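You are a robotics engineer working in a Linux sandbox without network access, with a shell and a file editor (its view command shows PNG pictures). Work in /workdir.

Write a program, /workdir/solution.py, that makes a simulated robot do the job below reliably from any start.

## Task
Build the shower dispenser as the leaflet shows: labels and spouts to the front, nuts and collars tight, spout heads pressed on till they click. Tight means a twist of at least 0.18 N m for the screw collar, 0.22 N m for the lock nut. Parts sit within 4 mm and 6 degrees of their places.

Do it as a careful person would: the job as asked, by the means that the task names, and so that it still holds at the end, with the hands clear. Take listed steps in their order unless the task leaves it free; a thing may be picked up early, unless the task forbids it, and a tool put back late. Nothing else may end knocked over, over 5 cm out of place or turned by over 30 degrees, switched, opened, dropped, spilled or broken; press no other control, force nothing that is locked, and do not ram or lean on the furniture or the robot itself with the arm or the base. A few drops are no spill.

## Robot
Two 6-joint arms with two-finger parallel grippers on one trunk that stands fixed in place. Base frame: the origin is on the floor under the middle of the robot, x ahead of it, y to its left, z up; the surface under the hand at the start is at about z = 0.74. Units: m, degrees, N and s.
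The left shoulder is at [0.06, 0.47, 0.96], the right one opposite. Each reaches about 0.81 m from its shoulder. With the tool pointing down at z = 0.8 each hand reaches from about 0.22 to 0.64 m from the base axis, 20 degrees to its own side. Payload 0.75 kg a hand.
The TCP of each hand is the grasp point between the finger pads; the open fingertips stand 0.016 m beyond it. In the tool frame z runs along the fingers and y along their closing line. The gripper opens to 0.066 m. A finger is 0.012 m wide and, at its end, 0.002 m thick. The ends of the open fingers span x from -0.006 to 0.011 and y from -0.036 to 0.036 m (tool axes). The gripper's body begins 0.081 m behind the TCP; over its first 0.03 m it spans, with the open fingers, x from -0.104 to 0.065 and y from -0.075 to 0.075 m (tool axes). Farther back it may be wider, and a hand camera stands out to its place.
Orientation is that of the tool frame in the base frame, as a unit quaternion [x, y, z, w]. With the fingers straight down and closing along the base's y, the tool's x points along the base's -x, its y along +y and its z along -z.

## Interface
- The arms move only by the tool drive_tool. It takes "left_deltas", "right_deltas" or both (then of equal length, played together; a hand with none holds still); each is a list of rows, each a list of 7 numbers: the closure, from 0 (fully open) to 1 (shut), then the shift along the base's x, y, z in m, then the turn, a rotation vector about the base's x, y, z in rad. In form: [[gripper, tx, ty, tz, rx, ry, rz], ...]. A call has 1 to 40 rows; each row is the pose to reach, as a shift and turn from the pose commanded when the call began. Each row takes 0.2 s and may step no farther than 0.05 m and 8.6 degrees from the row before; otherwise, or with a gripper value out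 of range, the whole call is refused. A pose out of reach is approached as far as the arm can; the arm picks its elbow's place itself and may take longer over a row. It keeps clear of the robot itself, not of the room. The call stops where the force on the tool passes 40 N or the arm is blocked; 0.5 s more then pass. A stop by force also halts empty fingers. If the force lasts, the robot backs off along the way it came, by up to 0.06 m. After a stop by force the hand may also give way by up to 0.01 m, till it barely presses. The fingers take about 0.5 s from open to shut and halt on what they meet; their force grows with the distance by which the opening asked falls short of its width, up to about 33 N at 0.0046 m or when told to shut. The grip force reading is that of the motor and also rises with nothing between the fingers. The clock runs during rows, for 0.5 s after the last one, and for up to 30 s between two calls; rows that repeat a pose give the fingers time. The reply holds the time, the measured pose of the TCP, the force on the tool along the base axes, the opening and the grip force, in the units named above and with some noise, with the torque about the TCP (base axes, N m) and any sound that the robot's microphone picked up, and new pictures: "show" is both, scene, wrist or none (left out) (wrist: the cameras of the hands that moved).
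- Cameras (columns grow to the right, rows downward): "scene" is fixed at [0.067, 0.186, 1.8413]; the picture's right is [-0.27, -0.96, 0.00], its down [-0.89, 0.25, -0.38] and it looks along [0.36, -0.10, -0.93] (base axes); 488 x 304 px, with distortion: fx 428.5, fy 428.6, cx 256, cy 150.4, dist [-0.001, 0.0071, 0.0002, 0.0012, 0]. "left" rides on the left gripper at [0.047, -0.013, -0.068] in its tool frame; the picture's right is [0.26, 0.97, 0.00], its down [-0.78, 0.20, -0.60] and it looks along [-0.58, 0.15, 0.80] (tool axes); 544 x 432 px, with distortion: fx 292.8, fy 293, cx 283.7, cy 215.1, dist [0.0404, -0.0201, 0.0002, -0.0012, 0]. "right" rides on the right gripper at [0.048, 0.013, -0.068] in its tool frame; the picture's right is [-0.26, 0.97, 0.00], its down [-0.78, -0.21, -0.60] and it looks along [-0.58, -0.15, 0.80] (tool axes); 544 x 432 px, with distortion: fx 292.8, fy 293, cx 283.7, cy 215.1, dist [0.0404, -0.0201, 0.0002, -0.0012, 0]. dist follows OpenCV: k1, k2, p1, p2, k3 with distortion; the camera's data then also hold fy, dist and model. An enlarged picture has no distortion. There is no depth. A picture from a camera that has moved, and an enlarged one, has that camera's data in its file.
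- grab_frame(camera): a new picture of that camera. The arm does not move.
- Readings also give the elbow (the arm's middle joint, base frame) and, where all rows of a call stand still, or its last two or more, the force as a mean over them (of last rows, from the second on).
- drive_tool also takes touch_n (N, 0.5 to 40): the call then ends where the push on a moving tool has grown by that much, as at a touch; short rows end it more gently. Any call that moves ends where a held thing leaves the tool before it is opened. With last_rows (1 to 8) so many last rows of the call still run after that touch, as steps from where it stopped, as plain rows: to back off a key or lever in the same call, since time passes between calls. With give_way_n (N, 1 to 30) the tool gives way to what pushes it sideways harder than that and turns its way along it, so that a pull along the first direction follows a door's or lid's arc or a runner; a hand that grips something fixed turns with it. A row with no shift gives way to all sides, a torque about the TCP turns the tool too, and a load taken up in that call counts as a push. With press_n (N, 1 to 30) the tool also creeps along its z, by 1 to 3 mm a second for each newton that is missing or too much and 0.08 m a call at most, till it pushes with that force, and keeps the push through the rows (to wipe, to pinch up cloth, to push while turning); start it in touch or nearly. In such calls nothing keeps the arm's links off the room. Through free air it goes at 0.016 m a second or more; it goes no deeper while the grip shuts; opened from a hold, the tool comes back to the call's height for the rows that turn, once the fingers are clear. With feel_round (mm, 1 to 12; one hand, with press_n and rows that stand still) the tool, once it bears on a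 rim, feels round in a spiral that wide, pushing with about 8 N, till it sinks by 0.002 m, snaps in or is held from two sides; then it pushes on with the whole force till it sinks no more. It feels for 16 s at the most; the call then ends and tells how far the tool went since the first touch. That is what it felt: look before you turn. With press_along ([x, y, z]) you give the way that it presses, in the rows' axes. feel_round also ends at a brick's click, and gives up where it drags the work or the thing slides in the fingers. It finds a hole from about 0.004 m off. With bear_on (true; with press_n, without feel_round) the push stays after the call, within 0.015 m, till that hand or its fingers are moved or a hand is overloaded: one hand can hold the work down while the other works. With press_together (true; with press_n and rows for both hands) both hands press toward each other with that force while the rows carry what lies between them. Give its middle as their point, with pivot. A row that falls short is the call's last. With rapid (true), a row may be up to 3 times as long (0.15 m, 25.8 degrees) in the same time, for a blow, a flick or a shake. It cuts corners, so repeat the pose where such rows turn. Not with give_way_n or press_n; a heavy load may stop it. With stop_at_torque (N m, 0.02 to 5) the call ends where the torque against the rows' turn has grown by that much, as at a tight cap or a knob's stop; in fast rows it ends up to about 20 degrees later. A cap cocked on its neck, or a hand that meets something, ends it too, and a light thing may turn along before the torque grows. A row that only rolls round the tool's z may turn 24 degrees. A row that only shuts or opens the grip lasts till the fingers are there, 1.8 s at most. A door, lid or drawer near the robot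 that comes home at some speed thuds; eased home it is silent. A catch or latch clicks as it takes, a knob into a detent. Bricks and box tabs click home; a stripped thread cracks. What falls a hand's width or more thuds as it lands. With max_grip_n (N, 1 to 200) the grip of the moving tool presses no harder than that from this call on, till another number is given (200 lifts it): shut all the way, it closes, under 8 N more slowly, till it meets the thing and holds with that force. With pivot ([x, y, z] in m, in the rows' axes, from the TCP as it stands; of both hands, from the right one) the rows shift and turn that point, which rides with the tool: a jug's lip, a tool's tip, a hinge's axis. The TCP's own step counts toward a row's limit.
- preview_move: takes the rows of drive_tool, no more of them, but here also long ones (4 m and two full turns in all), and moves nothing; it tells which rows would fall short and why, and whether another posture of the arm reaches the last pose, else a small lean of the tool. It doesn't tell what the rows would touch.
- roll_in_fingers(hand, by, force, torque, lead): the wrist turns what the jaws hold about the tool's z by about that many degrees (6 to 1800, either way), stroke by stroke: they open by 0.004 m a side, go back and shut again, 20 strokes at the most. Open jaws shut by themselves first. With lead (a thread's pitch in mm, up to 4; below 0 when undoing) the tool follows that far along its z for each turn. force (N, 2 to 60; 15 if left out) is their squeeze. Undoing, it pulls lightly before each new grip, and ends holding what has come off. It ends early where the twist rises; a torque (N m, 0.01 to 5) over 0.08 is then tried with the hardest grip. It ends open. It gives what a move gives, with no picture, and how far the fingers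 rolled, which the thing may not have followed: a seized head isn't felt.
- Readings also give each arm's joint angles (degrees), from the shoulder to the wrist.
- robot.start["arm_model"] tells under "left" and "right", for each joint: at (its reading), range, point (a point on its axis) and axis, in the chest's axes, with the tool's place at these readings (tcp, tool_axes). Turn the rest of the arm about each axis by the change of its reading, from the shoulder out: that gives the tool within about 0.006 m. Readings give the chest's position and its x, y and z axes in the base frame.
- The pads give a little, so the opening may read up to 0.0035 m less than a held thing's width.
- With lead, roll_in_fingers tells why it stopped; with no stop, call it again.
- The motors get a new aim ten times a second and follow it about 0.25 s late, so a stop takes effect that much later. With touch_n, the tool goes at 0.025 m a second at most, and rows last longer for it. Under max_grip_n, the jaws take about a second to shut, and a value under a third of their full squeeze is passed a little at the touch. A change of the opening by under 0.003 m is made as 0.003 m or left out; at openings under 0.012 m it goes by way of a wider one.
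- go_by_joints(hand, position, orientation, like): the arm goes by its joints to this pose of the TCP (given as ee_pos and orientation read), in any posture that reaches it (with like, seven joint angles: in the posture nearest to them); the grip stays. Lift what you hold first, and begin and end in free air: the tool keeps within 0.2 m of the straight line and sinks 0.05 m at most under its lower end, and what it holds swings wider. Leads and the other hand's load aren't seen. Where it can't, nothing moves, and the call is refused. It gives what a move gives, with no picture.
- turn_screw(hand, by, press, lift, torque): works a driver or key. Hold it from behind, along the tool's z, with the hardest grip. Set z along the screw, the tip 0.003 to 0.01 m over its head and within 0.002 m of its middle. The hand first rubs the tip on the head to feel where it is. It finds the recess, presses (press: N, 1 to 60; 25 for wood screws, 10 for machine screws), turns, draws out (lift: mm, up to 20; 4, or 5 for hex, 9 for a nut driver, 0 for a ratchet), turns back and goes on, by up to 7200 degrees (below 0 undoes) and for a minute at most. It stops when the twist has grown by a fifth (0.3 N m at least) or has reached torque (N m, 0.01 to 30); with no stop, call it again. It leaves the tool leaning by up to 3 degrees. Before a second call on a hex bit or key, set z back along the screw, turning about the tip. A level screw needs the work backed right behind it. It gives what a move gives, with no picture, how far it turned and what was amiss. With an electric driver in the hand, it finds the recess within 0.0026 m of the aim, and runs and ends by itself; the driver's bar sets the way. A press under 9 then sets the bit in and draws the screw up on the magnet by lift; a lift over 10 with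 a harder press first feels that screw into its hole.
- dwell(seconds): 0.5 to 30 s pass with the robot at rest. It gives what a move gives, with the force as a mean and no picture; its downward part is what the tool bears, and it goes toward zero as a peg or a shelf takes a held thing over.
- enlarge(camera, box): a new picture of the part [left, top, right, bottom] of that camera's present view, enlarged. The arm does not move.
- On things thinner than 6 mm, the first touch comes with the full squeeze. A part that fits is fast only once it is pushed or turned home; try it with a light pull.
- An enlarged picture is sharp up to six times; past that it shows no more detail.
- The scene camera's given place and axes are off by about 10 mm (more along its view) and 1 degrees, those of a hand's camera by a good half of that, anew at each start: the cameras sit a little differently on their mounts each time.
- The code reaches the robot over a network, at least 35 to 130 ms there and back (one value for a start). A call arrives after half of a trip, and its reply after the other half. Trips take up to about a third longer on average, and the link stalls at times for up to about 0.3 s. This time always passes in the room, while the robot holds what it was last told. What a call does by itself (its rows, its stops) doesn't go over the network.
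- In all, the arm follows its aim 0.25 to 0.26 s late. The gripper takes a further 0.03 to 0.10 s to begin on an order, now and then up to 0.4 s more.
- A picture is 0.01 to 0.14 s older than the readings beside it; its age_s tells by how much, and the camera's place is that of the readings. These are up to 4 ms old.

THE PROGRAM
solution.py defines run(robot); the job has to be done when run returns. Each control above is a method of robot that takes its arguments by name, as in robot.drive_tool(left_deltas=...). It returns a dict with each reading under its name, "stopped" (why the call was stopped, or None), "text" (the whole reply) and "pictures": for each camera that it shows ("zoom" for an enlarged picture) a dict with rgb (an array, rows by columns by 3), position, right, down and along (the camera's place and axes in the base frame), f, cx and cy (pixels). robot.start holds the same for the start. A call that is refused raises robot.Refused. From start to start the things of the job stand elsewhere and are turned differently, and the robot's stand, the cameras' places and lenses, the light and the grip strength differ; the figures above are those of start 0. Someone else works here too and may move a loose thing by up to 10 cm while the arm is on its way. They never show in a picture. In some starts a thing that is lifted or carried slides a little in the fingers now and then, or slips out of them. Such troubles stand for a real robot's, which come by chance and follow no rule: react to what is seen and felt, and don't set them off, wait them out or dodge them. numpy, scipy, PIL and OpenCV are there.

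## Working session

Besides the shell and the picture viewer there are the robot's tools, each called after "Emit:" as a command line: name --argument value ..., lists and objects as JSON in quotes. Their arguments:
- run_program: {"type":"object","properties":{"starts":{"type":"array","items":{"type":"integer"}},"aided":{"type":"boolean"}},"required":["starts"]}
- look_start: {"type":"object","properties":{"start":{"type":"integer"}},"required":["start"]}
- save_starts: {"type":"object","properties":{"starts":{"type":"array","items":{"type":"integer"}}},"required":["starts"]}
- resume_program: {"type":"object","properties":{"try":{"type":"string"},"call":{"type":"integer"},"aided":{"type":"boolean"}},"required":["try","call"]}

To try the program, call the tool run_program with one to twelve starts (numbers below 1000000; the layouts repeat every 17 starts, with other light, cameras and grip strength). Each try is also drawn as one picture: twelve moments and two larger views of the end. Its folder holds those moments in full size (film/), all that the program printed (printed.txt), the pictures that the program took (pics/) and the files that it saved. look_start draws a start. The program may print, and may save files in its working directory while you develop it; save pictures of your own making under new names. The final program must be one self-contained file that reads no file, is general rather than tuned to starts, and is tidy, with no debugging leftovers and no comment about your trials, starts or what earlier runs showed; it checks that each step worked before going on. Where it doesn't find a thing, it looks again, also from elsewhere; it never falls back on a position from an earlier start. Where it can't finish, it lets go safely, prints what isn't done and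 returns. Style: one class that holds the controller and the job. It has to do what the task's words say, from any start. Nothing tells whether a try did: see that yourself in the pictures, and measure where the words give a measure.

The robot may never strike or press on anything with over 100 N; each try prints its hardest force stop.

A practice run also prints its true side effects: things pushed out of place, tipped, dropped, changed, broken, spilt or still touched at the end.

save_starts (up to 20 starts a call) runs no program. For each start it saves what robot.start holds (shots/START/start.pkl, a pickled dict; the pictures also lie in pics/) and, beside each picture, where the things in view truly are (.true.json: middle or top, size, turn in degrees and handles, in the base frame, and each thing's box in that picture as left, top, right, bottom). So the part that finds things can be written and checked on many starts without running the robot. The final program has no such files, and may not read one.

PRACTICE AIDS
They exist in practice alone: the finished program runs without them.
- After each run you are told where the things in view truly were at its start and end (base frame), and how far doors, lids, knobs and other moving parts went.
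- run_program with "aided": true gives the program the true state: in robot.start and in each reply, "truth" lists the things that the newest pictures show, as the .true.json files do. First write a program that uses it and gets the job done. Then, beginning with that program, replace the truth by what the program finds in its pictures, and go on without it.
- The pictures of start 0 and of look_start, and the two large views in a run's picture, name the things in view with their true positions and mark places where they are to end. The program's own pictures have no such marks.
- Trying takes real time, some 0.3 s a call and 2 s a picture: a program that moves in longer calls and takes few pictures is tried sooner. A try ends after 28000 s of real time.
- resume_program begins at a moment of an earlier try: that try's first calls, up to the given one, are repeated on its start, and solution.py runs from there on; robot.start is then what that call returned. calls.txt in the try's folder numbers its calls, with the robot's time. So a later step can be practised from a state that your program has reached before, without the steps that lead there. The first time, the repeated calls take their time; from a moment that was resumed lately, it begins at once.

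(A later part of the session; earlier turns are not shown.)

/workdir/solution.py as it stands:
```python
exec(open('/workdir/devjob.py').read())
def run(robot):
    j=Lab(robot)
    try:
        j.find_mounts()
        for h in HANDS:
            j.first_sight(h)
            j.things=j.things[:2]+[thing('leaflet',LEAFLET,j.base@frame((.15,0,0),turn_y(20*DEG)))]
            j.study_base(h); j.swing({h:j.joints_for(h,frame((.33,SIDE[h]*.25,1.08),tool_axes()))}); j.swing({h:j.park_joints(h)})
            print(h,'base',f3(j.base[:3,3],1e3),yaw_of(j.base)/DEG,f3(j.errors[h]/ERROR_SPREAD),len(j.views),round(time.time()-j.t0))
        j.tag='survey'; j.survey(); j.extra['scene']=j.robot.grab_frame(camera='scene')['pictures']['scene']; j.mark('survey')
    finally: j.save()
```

```bash
cd /workdir && wc -l src/*.py lib.py devjob.py solution.py && cat src/a_geo.py src/b_shape.py
```

```text
   99 src/a_geo.py
  106 src/b_shape.py
  152 src/c_view.py
   50 src/d_finger.py
  107 src/e_arm.py
  146 src/f_parts.py
   70 src/f_room.py
   34 src/g_find.py
  259 src/h_ctrl.py
  183 src/i_move.py
  105 src/j_work.py
   69 src/k_screw.py
   55 lib.py
  131 devjob.py
   12 solution.py
 1578 total
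"""Build the shower dispenser of the leaflet with two soft arms and their hand cameras."""

import itertools
from types import SimpleNamespace

import cv2
import numpy as np

MM = 1e-3
DEG = np.pi / 180
UP = np.array([0.0, 0.0, 1.0])
TABLE = 0.74
HANDS = ("left", "right")
FULL_OPENING = 0.066


# ---------------------------------------------------------------- rigid motions

def turn(vector):
    return cv2.Rodrigues(np.asarray(vector, float))[0]


def turn_y(angle):
    c, s = np.cos(angle), np.sin(angle)
    return np.array([[c, 0, s], [0, 1, 0], [-s, 0, c]])


def turn_z(angle):
    c, s = np.cos(angle), np.sin(angle)
    return np.array([[c, -s, 0], [s, c, 0], [0, 0, 1]])


def rotvec(matrix):
    sine = np.array([matrix[2, 1] - matrix[1, 2], matrix[0, 2] - matrix[2, 0], matrix[1, 0] - matrix[0, 1]]) / 2
    angle = np.arctan2(norm(sine), (np.trace(matrix[:3, :3]) - 1) / 2)
    if angle > 3:
        return cv2.Rodrigues(np.ascontiguousarray(matrix[:3, :3]))[0].ravel()
    return sine / np.sinc(angle / np.pi)


def frame(place=(0, 0, 0), axes=None):
    pose = np.eye(4)
    pose[:3, 3] = place
    if axes is not None:
        pose[:3, :3] = axes
    return pose


def flat(x, y, yaw=0.0, z=TABLE):
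    return frame((x, y, z), turn_z(yaw))


def inverse(pose):
    return frame(-pose[:3, :3].T @ pose[:3, 3], pose[:3, :3].T)


def apply(pose, points):
    return np.asarray(points) @ pose[:3, :3].T + pose[:3, 3]


def nudge(six):
    """The small motion of a shift and a rotation vector."""
    return frame(six[:3], turn(six[3:]))


def gap(first, second):
    """The motion from one pose to another, in the first one's axes."""
    step = inverse(first) @ second
    return np.r_[step[:3, 3], rotvec(step)]


def carry_over(pose):
    """The matrix that takes a small motion in this pose's frame into the frame that the pose is given in."""
    axes = pose[:3, :3]
    return np.block([[axes, np.cross(pose[:3, 3], axes.T).T], [np.zeros((3, 3)), axes]])


def shifted(pose, shift):
    return frame(pose[:3, 3] + shift, pose[:3, :3])


def yaw_of(pose):
    return np.arctan2(pose[1, 0], pose[0, 0])


def tilt_of(pose):
    return np.arccos(np.clip(pose[2, 2], -1, 1))


def wrap(angle, period=2 * np.pi):
    return (angle + period / 2) % period - period / 2


def unit(vectors):
    return vectors / (np.linalg.norm(vectors, axis=-1, keepdims=True) + 1e-12)


def norm(vector):
    return float(np.linalg.norm(vector))
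# ---------------------------------------------------------------- shapes
# A shape is a list of pieces in millimetres: edges that a body shows and solids that hide edges.

def line(start, end):
    return [("line", start, end)]


def rect(x0, x1, y0, y1, z, corner=0.0):
    return ([("line", (x, y0 + corner, z), (x, y1 - corner, z)) for x in (x0, x1)]
            + [("line", (x0 + corner, y, z), (x1 - corner, y, z)) for y in (y0, y1)])


def ring(radius, z, x=0.0, y=0.0):
    return [("ring", x, y, radius, z)]


def flank(radius, z0, z1, x=0.0, y=0.0):
    """The two outlines of an upright cylinder; where they lie depends on the eye."""
    return [("flank", x, y, radius, z0, z1)]


def box(x0, x1, y0, y1, z0, z1):
    return [("box", min(x0, x1), min(y0, y1), z0, max(x0, x1), max(y0, y1), z1)]


def rod(radius, z0, z1, x=0.0, y=0.0):
    return [("rod", x, y, radius, z0, z1)]


def drum(radius, z0, z1, x=0.0, y=0.0):
    return ring(radius, z0, x, y) + ring(radius, z1, x, y) + flank(radius, z0, z1, x, y) + rod(radius, z0, z1, x, y)


def steps_along(length, spacing):
    count = max(2, round(length / spacing))
    return (np.arange(count) + 0.5) / count


def sample_shape(pieces, spacing):
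    """Points along the shape's edges with their directions, and its solids, in metres."""
    points, ways, flanks = [np.zeros((0, 3))], [np.zeros((0, 3))], [np.zeros((0, 5))]
    for form, *sizes in pieces:
        if form == "line":
            run = np.subtract(sizes[1], sizes[0])
            steps = steps_along(norm(run), spacing)[:, None]
            points.append(sizes[0] + steps * run)
            ways.append(np.ones_like(steps) * unit(run))
        elif form == "ring":
            x, y, radius, z = sizes
            angle = 2 * np.pi * steps_along(max(2 * np.pi * radius, 8 * spacing), spacing)
            c, s = np.cos(angle), np.sin(angle)
            points.append(np.c_[x + radius * c, y + radius * s, z + 0 * c])
            ways.append(np.c_[-s, c, 0 * c])
        elif form == "flank":
            x, y, radius, z0, z1 = sizes
            flanks.append([(x, y, z0 + step * (z1 - z0), radius, side / MM)
                           for step in steps_along(z1 - z0, spacing) for side in (-1, 1)])
    boxes, rods = ([piece[1:] for piece in pieces if piece[0] == form] for form in ("box", "rod"))
    bounds = boxes + [(x - radius, y - radius, z0, x + radius, y + radius, z1) for x, y, radius, z0, z1 in rods]
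    corners = np.concatenate(points + [np.reshape(bounds, (-1, 3))]) * MM
    return SimpleNamespace(points=np.concatenate(points) * MM, ways=np.concatenate(ways) * spacing * MM,
                           flanks=np.concatenate(flanks) * MM, spacing=spacing * MM,
                           boxes=np.reshape(boxes, (-1, 2, 3)) * MM, rods=np.reshape(rods, (-1, 5)) * MM,
                           low=corners.min(0), high=corners.max(0))


def shape_edges(shape, eye):
    """All edge points and directions for an eye at this place in the shape's frame."""
    middles, radii, sides = shape.flanks[:, :3], shape.flanks[:, 3], shape.flanks[:, 4]
    out = eye[:2] - middles[:, :2]
    angle = np.arctan2(out[:, 1], out[:, 0]) + sides * np.arccos(radii / np.maximum(np.hypot(*out.T), radii))
    outline = middles + np.c_[radii * np.cos(angle), radii * np.sin(angle), 0 * angle]
    return np.r_[shape.points, outline], np.r_[shape.ways, np.ones_like(outline) * UP * shape.spacing]


def hidden_by(shape, points, eye, grow=-0.3 * MM):
    """Which points the shape's solids hide from the eye."""
    rays = eye - points
    rays[np.abs(rays) < 1e-9] = 1e-9
    hidden = np.zeros(len(points), bool)
    for low, high in shape.boxes:
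        a, b = (low - grow - points) / rays, (high + grow - points) / rays
        enter, leave = np.minimum(a, b).max(1), np.maximum(a, b).min(1)
        hidden |= (enter < leave) & (leave > 0) & (enter < 1)
    square = (rays[:, :2] ** 2).sum(1)
    for x, y, radius, z0, z1 in shape.rods:
        off = points[:, :2] - (x, y)
        nearest = -(off * rays[:, :2]).sum(1) / square
        half = nearest ** 2 - ((off ** 2).sum(1) - (radius + grow) ** 2) / square
        root = np.sqrt(np.maximum(half, 0))
        a, b = (z0 - grow - points[:, 2]) / rays[:, 2], (z1 + grow - points[:, 2]) / rays[:, 2]
        enter = np.maximum(nearest - root, np.minimum(a, b))
        leave = np.minimum(nearest + root, np.maximum(a, b))
        hidden |= (half > 0) & (enter < leave) & (leave > 0) & (enter < 1)
    return hidden


def visible_edges(shape, pose, eye, others=()):
    """The edges of a shape at this pose that neither it nor the other (shape, pose) pairs hide."""
    own_eye = apply(inverse(pose), eye)
    points, ways = shape_edges(shape, own_eye)
    keep = ~hidden_by(shape, points, own_eye)
    for other, other_pose in others:
        back = inverse(other_pose)
        keep &= ~hidden_by(other, apply(back @ pose, points), apply(back, eye), grow=1.0 * MM)
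    return points[keep], ways[keep]
```

```bash
cd /workdir && cat src/c_view.py src/d_finger.py
```

```text
# ---------------------------------------------------------------- pictures and edge fitting

def make_view(picture, hand, joints, opening):
    """One picture of a hand camera, with the readings taken beside it."""
    rgb = picture["rgb"]
    return SimpleNamespace(
        hand=hand, joints=joints, opening=opening, rgb=rgb, size=np.array(rgb.shape[1::-1]),
        focal=np.array([picture["f"], picture.get("fy", picture["f"])]),
        middle=np.array([picture["cx"], picture["cy"]]), lens=np.array(picture.get("dist", np.zeros(5)), float),
        free=np.ones(rgb.shape[:2], np.uint8), camera=None, blurred={})


def project(view, points):
    """Pixels of points given in the camera's frame."""
    xy = np.clip(points[..., :2] / np.maximum(points[..., 2:], 1e-4), -1.6, 1.6)
    k1, k2, p1, p2 = view.lens[:4]
    x, y = xy[..., 0], xy[..., 1]
    r2 = np.minimum(x * x + y * y, 1.8)
    scale = 1 + k1 * r2 + k2 * r2 * r2
    bent = np.stack([x * scale + 2 * p1 * x * y + p2 * (r2 + 2 * x * x),
                     y * scale + 2 * p2 * x * y + p1 * (r2 + 2 * y * y)], -1)
    return bent * view.focal + view.middle


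def pixels_of(view, points):
    return project(view, apply(inverse(view.camera), points))


def on_level(view, pixels, height):
    """Where the pixels' rays meet a level plane."""
    pixels, eye = np.asarray(pixels, float), view.camera[:3, 3]
    rays = np.concatenate([(pixels - view.middle) / view.focal, np.ones_like(pixels[..., :1])], -1)
    for _ in range(3):
        rays[..., :2] += (pixels - project(view, rays)) / view.focal
    rays = rays @ view.camera[:3, :3].T
    return eye + rays * ((height - eye[2]) / np.minimum(rays[..., 2:], -1e-3))


def shows(view, pixels, margin=3):
    inside = ((pixels >= margin) & (pixels < view.size - 1 - margin)).all(-1)
    at = np.clip(pixels, 0, view.size - 1).astype(int)
    return inside & (view.free[at[..., 1], at[..., 0]] > 0)


def colours(view, pixels, blur=0.7):
    if blur not in view.blurred:
        view.blurred[blur] = cv2.GaussianBlur(view.rgb.astype(np.float32), (0, 0), blur)
    rows = pixels.reshape(-1, pixels.shape[-2], 2).astype(np.float32)
    found = cv2.remap(view.blurred[blur], rows, None, cv2.INTER_LINEAR, borderMode=cv2.BORDER_REPLICATE)
    return found.reshape(*pixels.shape[:-1], 3)


def edge_peaks(view, pixels, ways, normals, reach):
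    """Where edges cross each normal within reach: offsets in pixels and strengths from 0 to 1."""
    step = 1.0 if reach > 10 else 0.5
    across = np.arange(-reach - 3, reach + 3.1, step)
    length = np.clip(np.linalg.norm(ways, axis=1), 2, 14)[:, None, None, None]
    along = np.linspace(-0.5, 0.5, 7)[None, :, None, None] * length * unit(ways)[:, None, None]
    centres = pixels[:, None] + across[None, :, None] * normals[:, None]
    band = colours(view, centres[:, None] + along).mean(1)
    span = round(1 / step)
    slope = np.zeros_like(band)
    slope[:, span:-span] = band[:, 2 * span:] - band[:, :-2 * span]
    grey = slope.mean(2)
    size = np.sqrt(grey ** 2 + 0.7 * (slope - grey[..., None]).var(2))
    level = cv2.blur(band.mean(2), (8 * span + 1, 1))
    contrast = size / (1.5 + 0.018 * level)
    left, here, right = size[:, :-2], size[:, 1:-1], size[:, 2:]
    peak = (here >= left) & (here > right) & shows(view, centres[:, 1:-1], 1)
    strength = np.where(peak, contrast[:, 1:-1] ** 2 / (1 + contrast[:, 1:-1] ** 2), 0)
    strength *= 0.7 + 0.3 * np.tanh(contrast[:, 1:-1] / 5)
    offset = across[1:-1] + step * np.clip(0.5 * (left - right) / (left - 2 * here + right - 1e-6), -0.5, 0.5)
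    best = np.argsort(-strength, 1)[:, :3 + reach // 5]
    return np.take_along_axis(offset, best, 1), np.take_along_axis(strength, best, 1)


def gather_edges(sights, values, covariance, least_reach):
    """Edge peaks beside every visible model edge, and how the edges move with the values.

    A sight is a view with a function that takes the values and gives the visible edge points and
    their directions in the model's frame, and one that gives the model's pose in the camera.
    """
    slopes, offsets, strengths = [], [], []
    tiny = 1e-5
    for view, edges, place in sights:
        points, ways = edges(values)
        pose = place(values)
        local = apply(pose, points)
        pixels = project(view, local)
        keep = shows(view, pixels) & (local[:, 2] > 0.015)
        if keep.sum() < 3:
            continue
        points, ways, pixels = points[keep], ways[keep], pixels[keep]
        runs = project(view, apply(pose, points + ways / 2)) - project(view, apply(pose, points - ways / 2))
        normals = unit(runs[:, ::-1] * (1, -1))
        slope = np.stack([((project(view, apply(place(values + tiny * way), points)) - pixels) * normals).sum(1)
                          for way in np.eye(len(values))], 1) / tiny
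        spread = np.sqrt(np.einsum("ij,jk,ik->i", slope, covariance, slope))
        reach = int(np.clip(2.8 * np.percentile(spread, 90), least_reach, 70))
        offset, strength = edge_peaks(view, pixels, runs, normals, reach)
        pad = ((0, 0), (0, 17 - offset.shape[1]))
        slopes.append(slope)
        offsets.append(np.pad(offset, pad))
        strengths.append(np.pad(strength, pad))
    if not slopes:
        return None
    offsets, strengths = np.concatenate(offsets), np.concatenate(strengths)
    used = max(1, int((strengths > 0).any(0).sum()))
    return np.concatenate(slopes), offsets[:, :used].astype(np.float32), strengths[:, :used].astype(np.float32)


def settle(slopes, offsets, strengths, steps, pull, prior, width):
    """Move each guess to the edge peaks within about width pixels; gives the guesses and their scores."""
    for _ in range(3):
        miss = offsets[None] - (steps @ slopes.T).astype(np.float32)[..., None]
        vote = strengths[None] / (1 + (miss / width) ** 2) ** 2
        best = vote.argmax(2)[..., None]
        vote, miss = np.take_along_axis(vote, best, 2)[..., 0], np.take_along_axis(miss, best, 2)[..., 0]
        weight = vote / (2 * width ** 2)
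        information = (slopes.T[None] * weight[:, None]) @ slopes
        push = (weight * miss) @ slopes - (steps - pull) @ prior
        steps = steps + np.linalg.solve(information + prior, push[..., None])[..., 0]
    scores = vote.sum(1) - 0.5 * np.einsum("ij,jk,ik->i", steps - pull, prior, steps - pull)
    return steps, scores, information, vote


def fit_edges(sights, covariance, guesses=60):
    """The values, zero beforehand with this covariance, that lay the model's edges on the pictures'."""
    covariance = np.asarray(covariance, float)
    if covariance.ndim == 1:
        covariance = np.diag(covariance ** 2)
    prior, size = np.linalg.inv(covariance), len(covariance)
    values = np.zeros(size)
    found = gather_edges(sights, values, covariance, 5)
    if found is None:
        return SimpleNamespace(values=values, information=prior * 0, share=0.0, count=0)
    few = [part[::max(1, len(part) // 250)] for part in found]
    spread = np.sqrt(np.einsum("ij,jk,ik->i", few[0], covariance, few[0])).mean()
    steps = np.random.default_rng(0).multivariate_normal(values, 1.3 * covariance, guesses)
    steps[0] = 0
    width = np.clip(spread / 3, 1.5, 6)
    for share in (1, 0.6, 0.35):
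        steps, scores, _, _ = settle(*few, steps, values, prior, max(1.5, share * width))
        steps = steps[np.argsort(-scores)[:max(1, len(steps) // 3)]]
    values = steps[0]
    for width in (2.0, 1.0):
        found = gather_edges(sights, values, covariance * 0, 6)
        if found is None:
            return SimpleNamespace(values=values, information=prior * 0, share=0.0, count=0)
        step, _, information, vote = settle(*found, np.zeros((1, size)), -values, prior, width)
        values = values + step[0]
    return SimpleNamespace(values=values, information=information[0], share=float(vote.mean()), count=vote.shape[1])
# ---------------------------------------------------------------- the fingers, as a hand camera sees them

FINGER_EDGES = (((8.0, 0.0, 16.0), (0.5, 0.0, 16.0)),
                ((-1.4, 0.2, 13.4), (-19.1, 5.1, -35.6)),
                ((9.8, 3.3, 13.4), (17.7, 20.1, -25.6)))
FINGER_BLADE = ((9.5, 0, 16), (9.5, 2.3, 16), (-0.5, 0, 16), (-0.5, 2, 16), (20.5, 5.5, -39), (20.5, 25.8, -39),
                (-20.4, 5.5, -39), (-20.4, 22, -39))
FINGER_ROOT = ((20, 5.4, -37), (20, 26, -37), (26, 6, -42), (26, 27, -42), (30.5, 7, -50), (30.5, 27, -50),
               (31, 8, -64), (31, 27, -64), (-20.4, 5.5, -39), (-29, 8, -64), (-29, 27, -64))


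def both_fingers(points, opening):
    points = np.array(points, float) * MM + (0, opening / 2, 0)
    return points, points * (1, -1, 1)


def finger_edges(opening):
    shape = sample_shape([("line", *(ends / MM)) for edge in FINGER_EDGES for ends in both_fingers(edge, opening)], 1.6)
    return shape.points, shape.ways


def mask_fingers(view, mount):
    view.free[:] = 1
    for part in (FINGER_BLADE, FINGER_ROOT):
        for points in both_fingers(part, view.opening):
            local = apply(inverse(mount), points)
            pixels = local[:, :2] / np.maximum(local[:, 2:], 2 * MM) * view.focal + view.middle
            cv2.fillConvexPoly(view.free, cv2.convexHull(pixels.astype(np.int32)), 0)
    margin = 2 * int(2 + view.focal[0] / 200) + 1
    view.free = cv2.erode(view.free, np.ones((margin, margin), np.uint8))


def find_mount(views, given):
    """The camera's true pose on its gripper, from the fingers' outlines."""
    shifts = np.array(list(itertools.product(np.arange(-18, 18.1, 1.5), repeat=3))) * MM
    shifts = shifts[np.linalg.norm(shifts, axis=1) < 22 * MM]
    scores = np.zeros(len(shifts))
    for view in views:
        view.free[:] = 1
        points, ways = (part[::4] for part in finger_edges(view.opening))
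        local = apply(inverse(given), points)[None] - shifts[:, None]
        pixels = project(view, local)
        normals = unit((project(view, local + ways @ given[:3, :3]) - pixels)[..., ::-1] * (1, -1))
        one, other = (colours(view, pixels + side * normals, 2.0).mean(-1) for side in (-5, 5))
        scores += (np.minimum(abs(one - other) / (one + other + 10), 0.35) * shows(view, pixels)).mean(1)
    rough = given @ frame(shifts[scores.argmax()])
    fit = fit_edges([(view, lambda values, view=view: finger_edges(view.opening),
                      lambda values: inverse(rough @ nudge(values))) for view in views],
                    [2.5 * MM] * 3 + [0.35 * DEG] * 3)
    return rough @ nudge(fit.values), fit.share
```

```bash
cd /workdir && cat src/f_parts.py src/f_room.py src/g_find.py
```

```text
# ---------------------------------------------------------------- the parts, in millimetres
# Every part stands on z = 0 with its front toward -x.

POCKETS = (72, 0, -72)
POSTS = (132, -132)
LEANS = (-40, -25, -12, 0, 10, 20, 30, 40, 50, 60, 70)
PRODUCTS = ("shampoo", "conditioner", "body wash")


def base_pieces():
    pieces = rect(-112, 38, -152, 152, 6) + rect(-112, 38, -152, 152, 0.5) + box(-112, 38, -152, 152, 0, 6)
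    pieces += rect(-50, 34, -110, 110, 36) + box(-50, -25, -110, 110, 0, 36) + box(25, 34, -110, 110, 0, 36)
    pieces += rect(-104.5, -55.7, -101.5, 101.5, 12) + rect(-104.5, -55.7, -101.5, 101.5, 6)
    pieces += box(-111, -104.5, -109.5, 109.5, 0, 12) + box(-55.7, -50, -109.5, 109.5, 0, 12)
    for s in (-1, 1):
        pieces += line((-111, s * 109.5, 12), (-50, s * 109.5, 12)) + box(-111, -50, s * 101.5, s * 109.5, 0, 12)
        pieces += box(-25, 25, s * 25, s * 47, 0, 36) + box(-25, 25, s * 97, s * 110, 0, 36)
        pieces += ring(3.5, 7.5, -95.2, s * 135) + ring(3.5, 7.5, -45.2, s * 135)
        pieces += drum(6.9, 6, 112.3, 0, s * 132) + drum(2.6, 112.3, 125.3, 0, s * 132)
    for y in POCKETS:
        pieces += rect(-24.9, 24.9, y - 24.9, y + 24.9, 36) + rect(-24.9, 24.9, y - 24.9, y + 24.9, 6.5)
        pieces += rect(-45, -39, y - 21.4, y + 21.4, 36)
    return pieces


def pan_pieces():
    pieces = rect(-23, 23, -100, 100, 18, 4) + rect(-20.5, 20.5, -97.5, 97.5, 18, 3) + rect(-23, 23, -100, 100, 0.5, 4)
    for s in (-1, 1):
        pieces += box(s * 20.5, s * 23, -100, 100, 0, 18) + box(-23, 23, s * 97.5, s * 100, 0, 18)
    return pieces + box(-23, 23, -100, 100, 0, 2)


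def grid_pieces():
    pieces = rect(-17.5, 17.5, -94, 94, 10) + box(-17.5, 17.5, -94, 94, 0, 10)
    pieces += rect(-2, 2, -19, 19, 28) + box(-2, 2, -19, 19, 0, 28)
    for s in (-1, 1):
        pieces += line((0, s * 19, 11), (0, s * 19, 27))
        for y in np.arange(-5, 6) * 15.4:
            pieces += line((-6, y + s * 1.95, 10), (6, y + s * 1.95, 10))
    return pieces


def sign_pieces():
    pieces = rect(-2.4, 2.4, -20.5, 20.5, 34) + rect(-2.4, 2.4, -20.5, 20.5, 0) + box(-2.4, 2.4, -20.5, 20.5, 0, 34)
    for x, y in itertools.product((-2.4, 2.4), (-20.5, 20.5)):
        pieces += line((x, y, 0), (x, y, 34))
    return pieces


def flask_pieces():
    pieces = ring(12.8, 131) + ring(9.5, 131) + flank(12.8, 105, 131) + rod(12.8, 0, 131)
    pieces += rect(-23.8, 23.8, -23.8, 23.8, 1, 5) + rect(-21.7, 21.7, -21.7, 21.7, 102, 4)
    pieces += box(-24, 24, -19, 19, 0, 101) + box(-19, 19, -24, 24, 0, 101)
    for x, y in itertools.product((-19, 19), repeat=2):
        pieces += flank(5, 3, 99, x, y) + rod(5, 0, 101, x, y)
    return pieces


def yoke_pieces():
    pieces = rect(-24, 24, -148, 148, 4, 3) + box(-24, 24, -148, 148, 0, 4)
    for y in POCKETS:
        pieces += ring(15.1, 4, 0, y)
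    return pieces + ring(4, 4, 0, POSTS[0]) + ring(4, 4, 0, POSTS[1])


def nut_pieces():
    return ring(13.2, 17.5) + ring(3.3, 17.5) + flank(13.7, 7, 16) + rod(13.7, 6, 17) + rod(7, 0, 6)


def pump_pieces():
    pieces = drum(4, 134.5, 152) + drum(7, 121.5, 134.5) + drum(12.9, 118.6, 121.5)
    return pieces + flank(8, 100, 118) + rod(8, 90, 118) + flank(2.4, 1, 70) + rod(2.4, 0, 90)


def collar_pieces():
    return ring(16.5, 18.3) + ring(7.6, 18.3) + flank(17, 1, 16) + ring(17, 0.3) + rod(17, 0, 17.5)


def head_pieces():
    pieces = ring(13.5, 19) + rod(13.5, 15, 19) + ring(11.4, 0.3) + flank(11.4, 0, 9) + rod(11.4, 0, 19)
    for y, z in itertools.product((-4.85, 4.85), (13.4, 18.6)):
        pieces += line((-14, y, z), (-46, y, z))
    return pieces + line((-46, -4, 18.6), (-46, 4, 18.6)) + box(-46, 0, -4.85, 4.85, 13.4, 18.6)


def grip(point, width, azimuths=range(0, 360, 15), depth=9, cost=0.0, least_lean=-90):
    """A way to hold a part: a point of it that goes round with the tool's azimuth, and its place on the pads."""
    return SimpleNamespace(point=np.array(point) * MM, width=width * MM, azimuths=azimuths, cost=cost,
                           leans=[lean for lean in LEANS if lean >= least_lean], pads=np.array([3, 0, depth]) * MM)


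def thread(rise, turns, tight):
    """How high a part rides on its thread's start, the turns down from there, and the twist that is tight."""
    return SimpleNamespace(rise=rise * MM, turns=turns, enough=tight + 0.06, aim=tight + 0.13)


def kind(name, pieces, spacing, period, grips, screwed=None):
    """A sort of part; period is the turn, in degrees, after which it looks and fits the same."""
    return SimpleNamespace(name=name, shape=sample_shape(pieces, spacing), period=period, grips=grips, thread=screwed)


ACROSS, ALONG = (90, 270), (0, 180)
BASE = sample_shape(base_pieces(), 4)
PAN = kind("drip pan", pan_pieces(), 4, 180, [grip((0, y, 15), 2.5, ACROSS, depth=10) for y in (-21.75, 21.75)])
GRID = kind("drip grid", grid_pieces(), 3, 180, [grip((0, 0, 22), 4, ACROSS)])
SIGN = kind("sign", sign_pieces(), 1.5, 180, [grip((0, 0, 26), 4.8, ACROSS), grip((0, 0, 26), 41, ALONG, cost=0.5)])
FLASK = kind("flask", flask_pieces(), 3, 360, [grip((0, 0, 119), 25.6)])
YOKE = kind("locking yoke", yoke_pieces(), 4, 180, [grip((0, 0, 2), 48, ACROSS, depth=11)])
NUT = kind("lock nut", nut_pieces(), 1.5, 15, [grip((0, 0, 12), 27.4)], thread(4.5, 5.5, 0.22))
PUMP = kind("pump insert", pump_pieces(), 1.5, 15, [grip((0, 0, 131), 14, depth=11, least_lean=10)])
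COLLAR = kind("screw collar", collar_pieces(), 1.5, 15, [grip((0, 0, 12), 34)], thread(6.2, 2.1, 0.18))
HEAD = kind("spout head", head_pieces(), 1.5, 360, [grip((0, 0, 15), 27)])
SIGN_RACK = sample_shape(box(-15.5, 15.5, -112, 112, 0, 14), 4)
PUMP_RACK = sample_shape(box(-24, 24, -90, 90, 123, 126.6) + box(-30, 30, -90, 90, 0, 6)
                         + box(-24, 24, -90, -84, 0, 126) + box(-24, 24, 84, 90, 0, 126), 4)
YOKE_RESTS = sample_shape(box(-34, 34, -120, -85, 0, 12) + box(-34, 34, 85, 120, 0, 12), 4)
TABLE_TOP = sample_shape(box(-500, 1500, -1500, 1500, -100, 0), 4)
LEAFLET = sample_shape(box(0, 200, -280, 280, 0, 330), 4)
PLATFORM = sample_shape(box(-200, 170, -620, 620, 30, 93) + rod(60, 0, 900) + rod(90, 93, 270, 60, 470)
                        + rod(90, 93, 270, 60, -470), 4)


def thing(name, shape, pose, sort=None):
    """Something in the room; a part also has a sort, and a depth to which it stands in something."""
    return SimpleNamespace(name=name, shape=shape, pose=pose, sort=sort, depth=0.0, home=False)


def berth(pose, depth=0.0):
    """A place for a part, which it enters from above by this depth."""
    return SimpleNamespace(pose=pose, depth=depth)


def grasp_pose(way, azimuth, lean):
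    """The tool's pose in the part's frame; a lean above zero puts the camera on the lower side."""
    axes = tool_axes(azimuth * DEG, lean * DEG, azimuth * DEG)
    return frame(turn_z(azimuth * DEG) @ way.point - axes @ way.pads, axes)


def gape(way, slack):
    """The opening that leaves this slack beside a grip."""
    return float(np.clip(way.width + 2 * slack, 0.014, FULL_OPENING))


WIDE_SLACK, NARROW_SLACK = 8 * MM, 4 * MM
HOVER, STAND_OFF = 12 * MM, 70 * MM
RELAY_COST = 5
# ---------------------------------------------------------------- keeping clear

def capsule(start, end, first, last=None):
    """Balls (x, y, z, radius), in metres, along a stretch given in millimetres."""
    start, end = np.r_[start, first], np.r_[end, first if last is None else last]
    balls, share = [], 0.0
    while share < 1:
        balls.append(start + share * (end - start))
        share += max(3, 1.1 * balls[-1][3]) / max(norm((end - start)[:3]), 1)
    return np.array(balls + [end]) * MM


FINGER_BALLS = np.r_[capsule((8.5, 1, 15), (18, 15, -42), 1, 13), capsule((0.5, 1, 15), (-17, 15, -48), 1, 13),
                     capsule((4.5, 1, 15), (0, 15, -45), 1, 13), capsule((-10, 17, -62), (10, 17, -62), 15)]
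BODY_BALLS = np.r_[capsule((-9, -62, -85), (-9, 62, -85), 21), capsule((9, -62, -85), (9, 62, -85), 21),
                   capsule((-14, 0, -108), (-52, 0, -122), 32, 19), capsule((-92, 0, -114), (-76, 0, -121), 32),
                   capsule((51, -12, -83), (51, 12, -83), 18), capsule((0, 0, -145), (0, 0, -200), 45)]


def arm_balls(hand, joints, opening):
    """Balls that cover the fingers, the gripper and the forearm at these true joint angles."""
    elbow, wrist, tool, _ = chain(hand, joints)
    finger = FINGER_BALLS + (0, opening / 2, 0, 0)
    balls = np.r_[finger, finger * (1, -1, 1, 1), BODY_BALLS]
    balls[:, :3] = apply(tool, balls[:, :3])
    return np.r_[balls, np.c_[np.linspace(wrist, elbow, 8), np.full(8, 0.045)]]


def shape_balls(shape, pose):
    """Small balls over a part's outline."""
    points = np.r_[shape.points[::2], shape.flanks[::4, :3]]
    return np.c_[apply(pose, points), np.r_[np.zeros(len(shape.points[::2])), shape.flanks[::4, 3]]]


def distances(shape, points):
    """How far points in the shape's frame lie outside its solids."""
    boxes, rods, points = shape.boxes, shape.rods, points[:, None]
    beyond = np.maximum(boxes[:, 0] - points, points - boxes[:, 1])
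    radial = np.linalg.norm(points[..., :2] - rods[:, :2], axis=-1) - rods[:, 2]
    axial = np.maximum(rods[:, 3] - points[..., 2], points[..., 2] - rods[:, 4])
    beyond = np.concatenate([beyond, np.stack([radial, axial, np.full_like(axial, -1)], -1)], 1)
    return (np.linalg.norm(np.maximum(beyond, 0), axis=-1) + np.minimum(beyond.max(-1), 0)).min(1)


def clearances(balls, things, enough=0.025):
    """The room between each ball and the nearest of the things, up to enough."""
    room = np.full(len(balls), enough)
    for one in things:
        local = (balls[:, :3] - one.pose[:3, 3]) @ one.pose[:3, :3]
        near = np.maximum(one.shape.low - local, local - one.shape.high).max(1) < balls[:, 3] + enough
        if near.any():
            room[near] = np.minimum(room[near], distances(one.shape, local[near]) - balls[near, 3])
    return room


def crowding(balls, things):
    """A cost that grows as the balls near the things; endless where they touch."""
    room = clearances(balls, things, 0.012)
    if room.min() < 0:
        return np.inf
    return float(np.clip(balls[:, 3] / 0.02, 0.05, 1) @ (1 - room / 0.012) ** 2)


def strain(joints):
    """A cost that grows as the elbow or the wrist straightens and as joints near their limits."""
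    if joints is None or joints[2] < 25 * DEG:
        return np.inf
    spare = np.minimum(joints - JOINT_LOW, JOINT_HIGH - joints).min() / DEG
    return sum(max(0.0, short) ** 2 for short in ((50 - joints[2] / DEG) / 16, (35 - joints[4] / DEG) / 15,
                                                  (18 - spare) / 12))
# ---------------------------------------------------------------- finding things on the table

def level_grid(middle, half, cell):
    """The places of a grid on the table: rows run along x, columns along y."""
    axes = [centre + np.arange(-round(size / cell), round(size / cell) + 1) * cell for centre, size in zip(middle, half)]
    return np.stack(np.meshgrid(*axes, indexing="ij"), -1)


def from_above(view, grid, height, blur=0.7):
    """The picture's colours laid on a level grid, and where the picture shows that grid."""
    pixels = pixels_of(view, np.concatenate([grid, np.full_like(grid[..., :1], height)], -1))
    return colours(view, pixels, blur), shows(view, pixels)


def rough_base(view):
    """The score and pose of the best match for the base's dark outline."""
    cell = 3 * MM
    grid = level_grid((0.48, 0), (0.33, 0.55), cell)
    picture, seen = from_above(view, grid, TABLE + 0.01)
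    if seen.sum() < 500:
        return 0.0, None
    grey = picture.mean(2)
    dark = np.clip((0.7 - grey / np.percentile(grey[seen], 65)) / 0.2, 0, 1)
    votes = np.where(seen, 2 * dark - 1, 0).astype(np.float32)
    around = level_grid((0, 0), (0.2, 0.2), cell) / MM
    matches = []
    for yaw in np.arange(-24, 25, 3) * DEG:
        x, y = np.moveaxis(around @ turn_z(yaw)[:2, :2], -1, 0)
        inside = (abs(x + 37) < 74) & (abs(y) < 151)
        beside = ~inside & (x > -127) & (x < 37) & (abs(y) < 170)
        scores = cv2.filter2D(votes, -1, inside / inside.sum() - 0.6 * beside / beside.sum(), borderType=0)
        matches.append((float(scores.max()), *grid.reshape(-1, 2)[scores.argmax()], yaw))
    score, x, y, yaw = max(matches)
    return score, flat(x, y, yaw)
```

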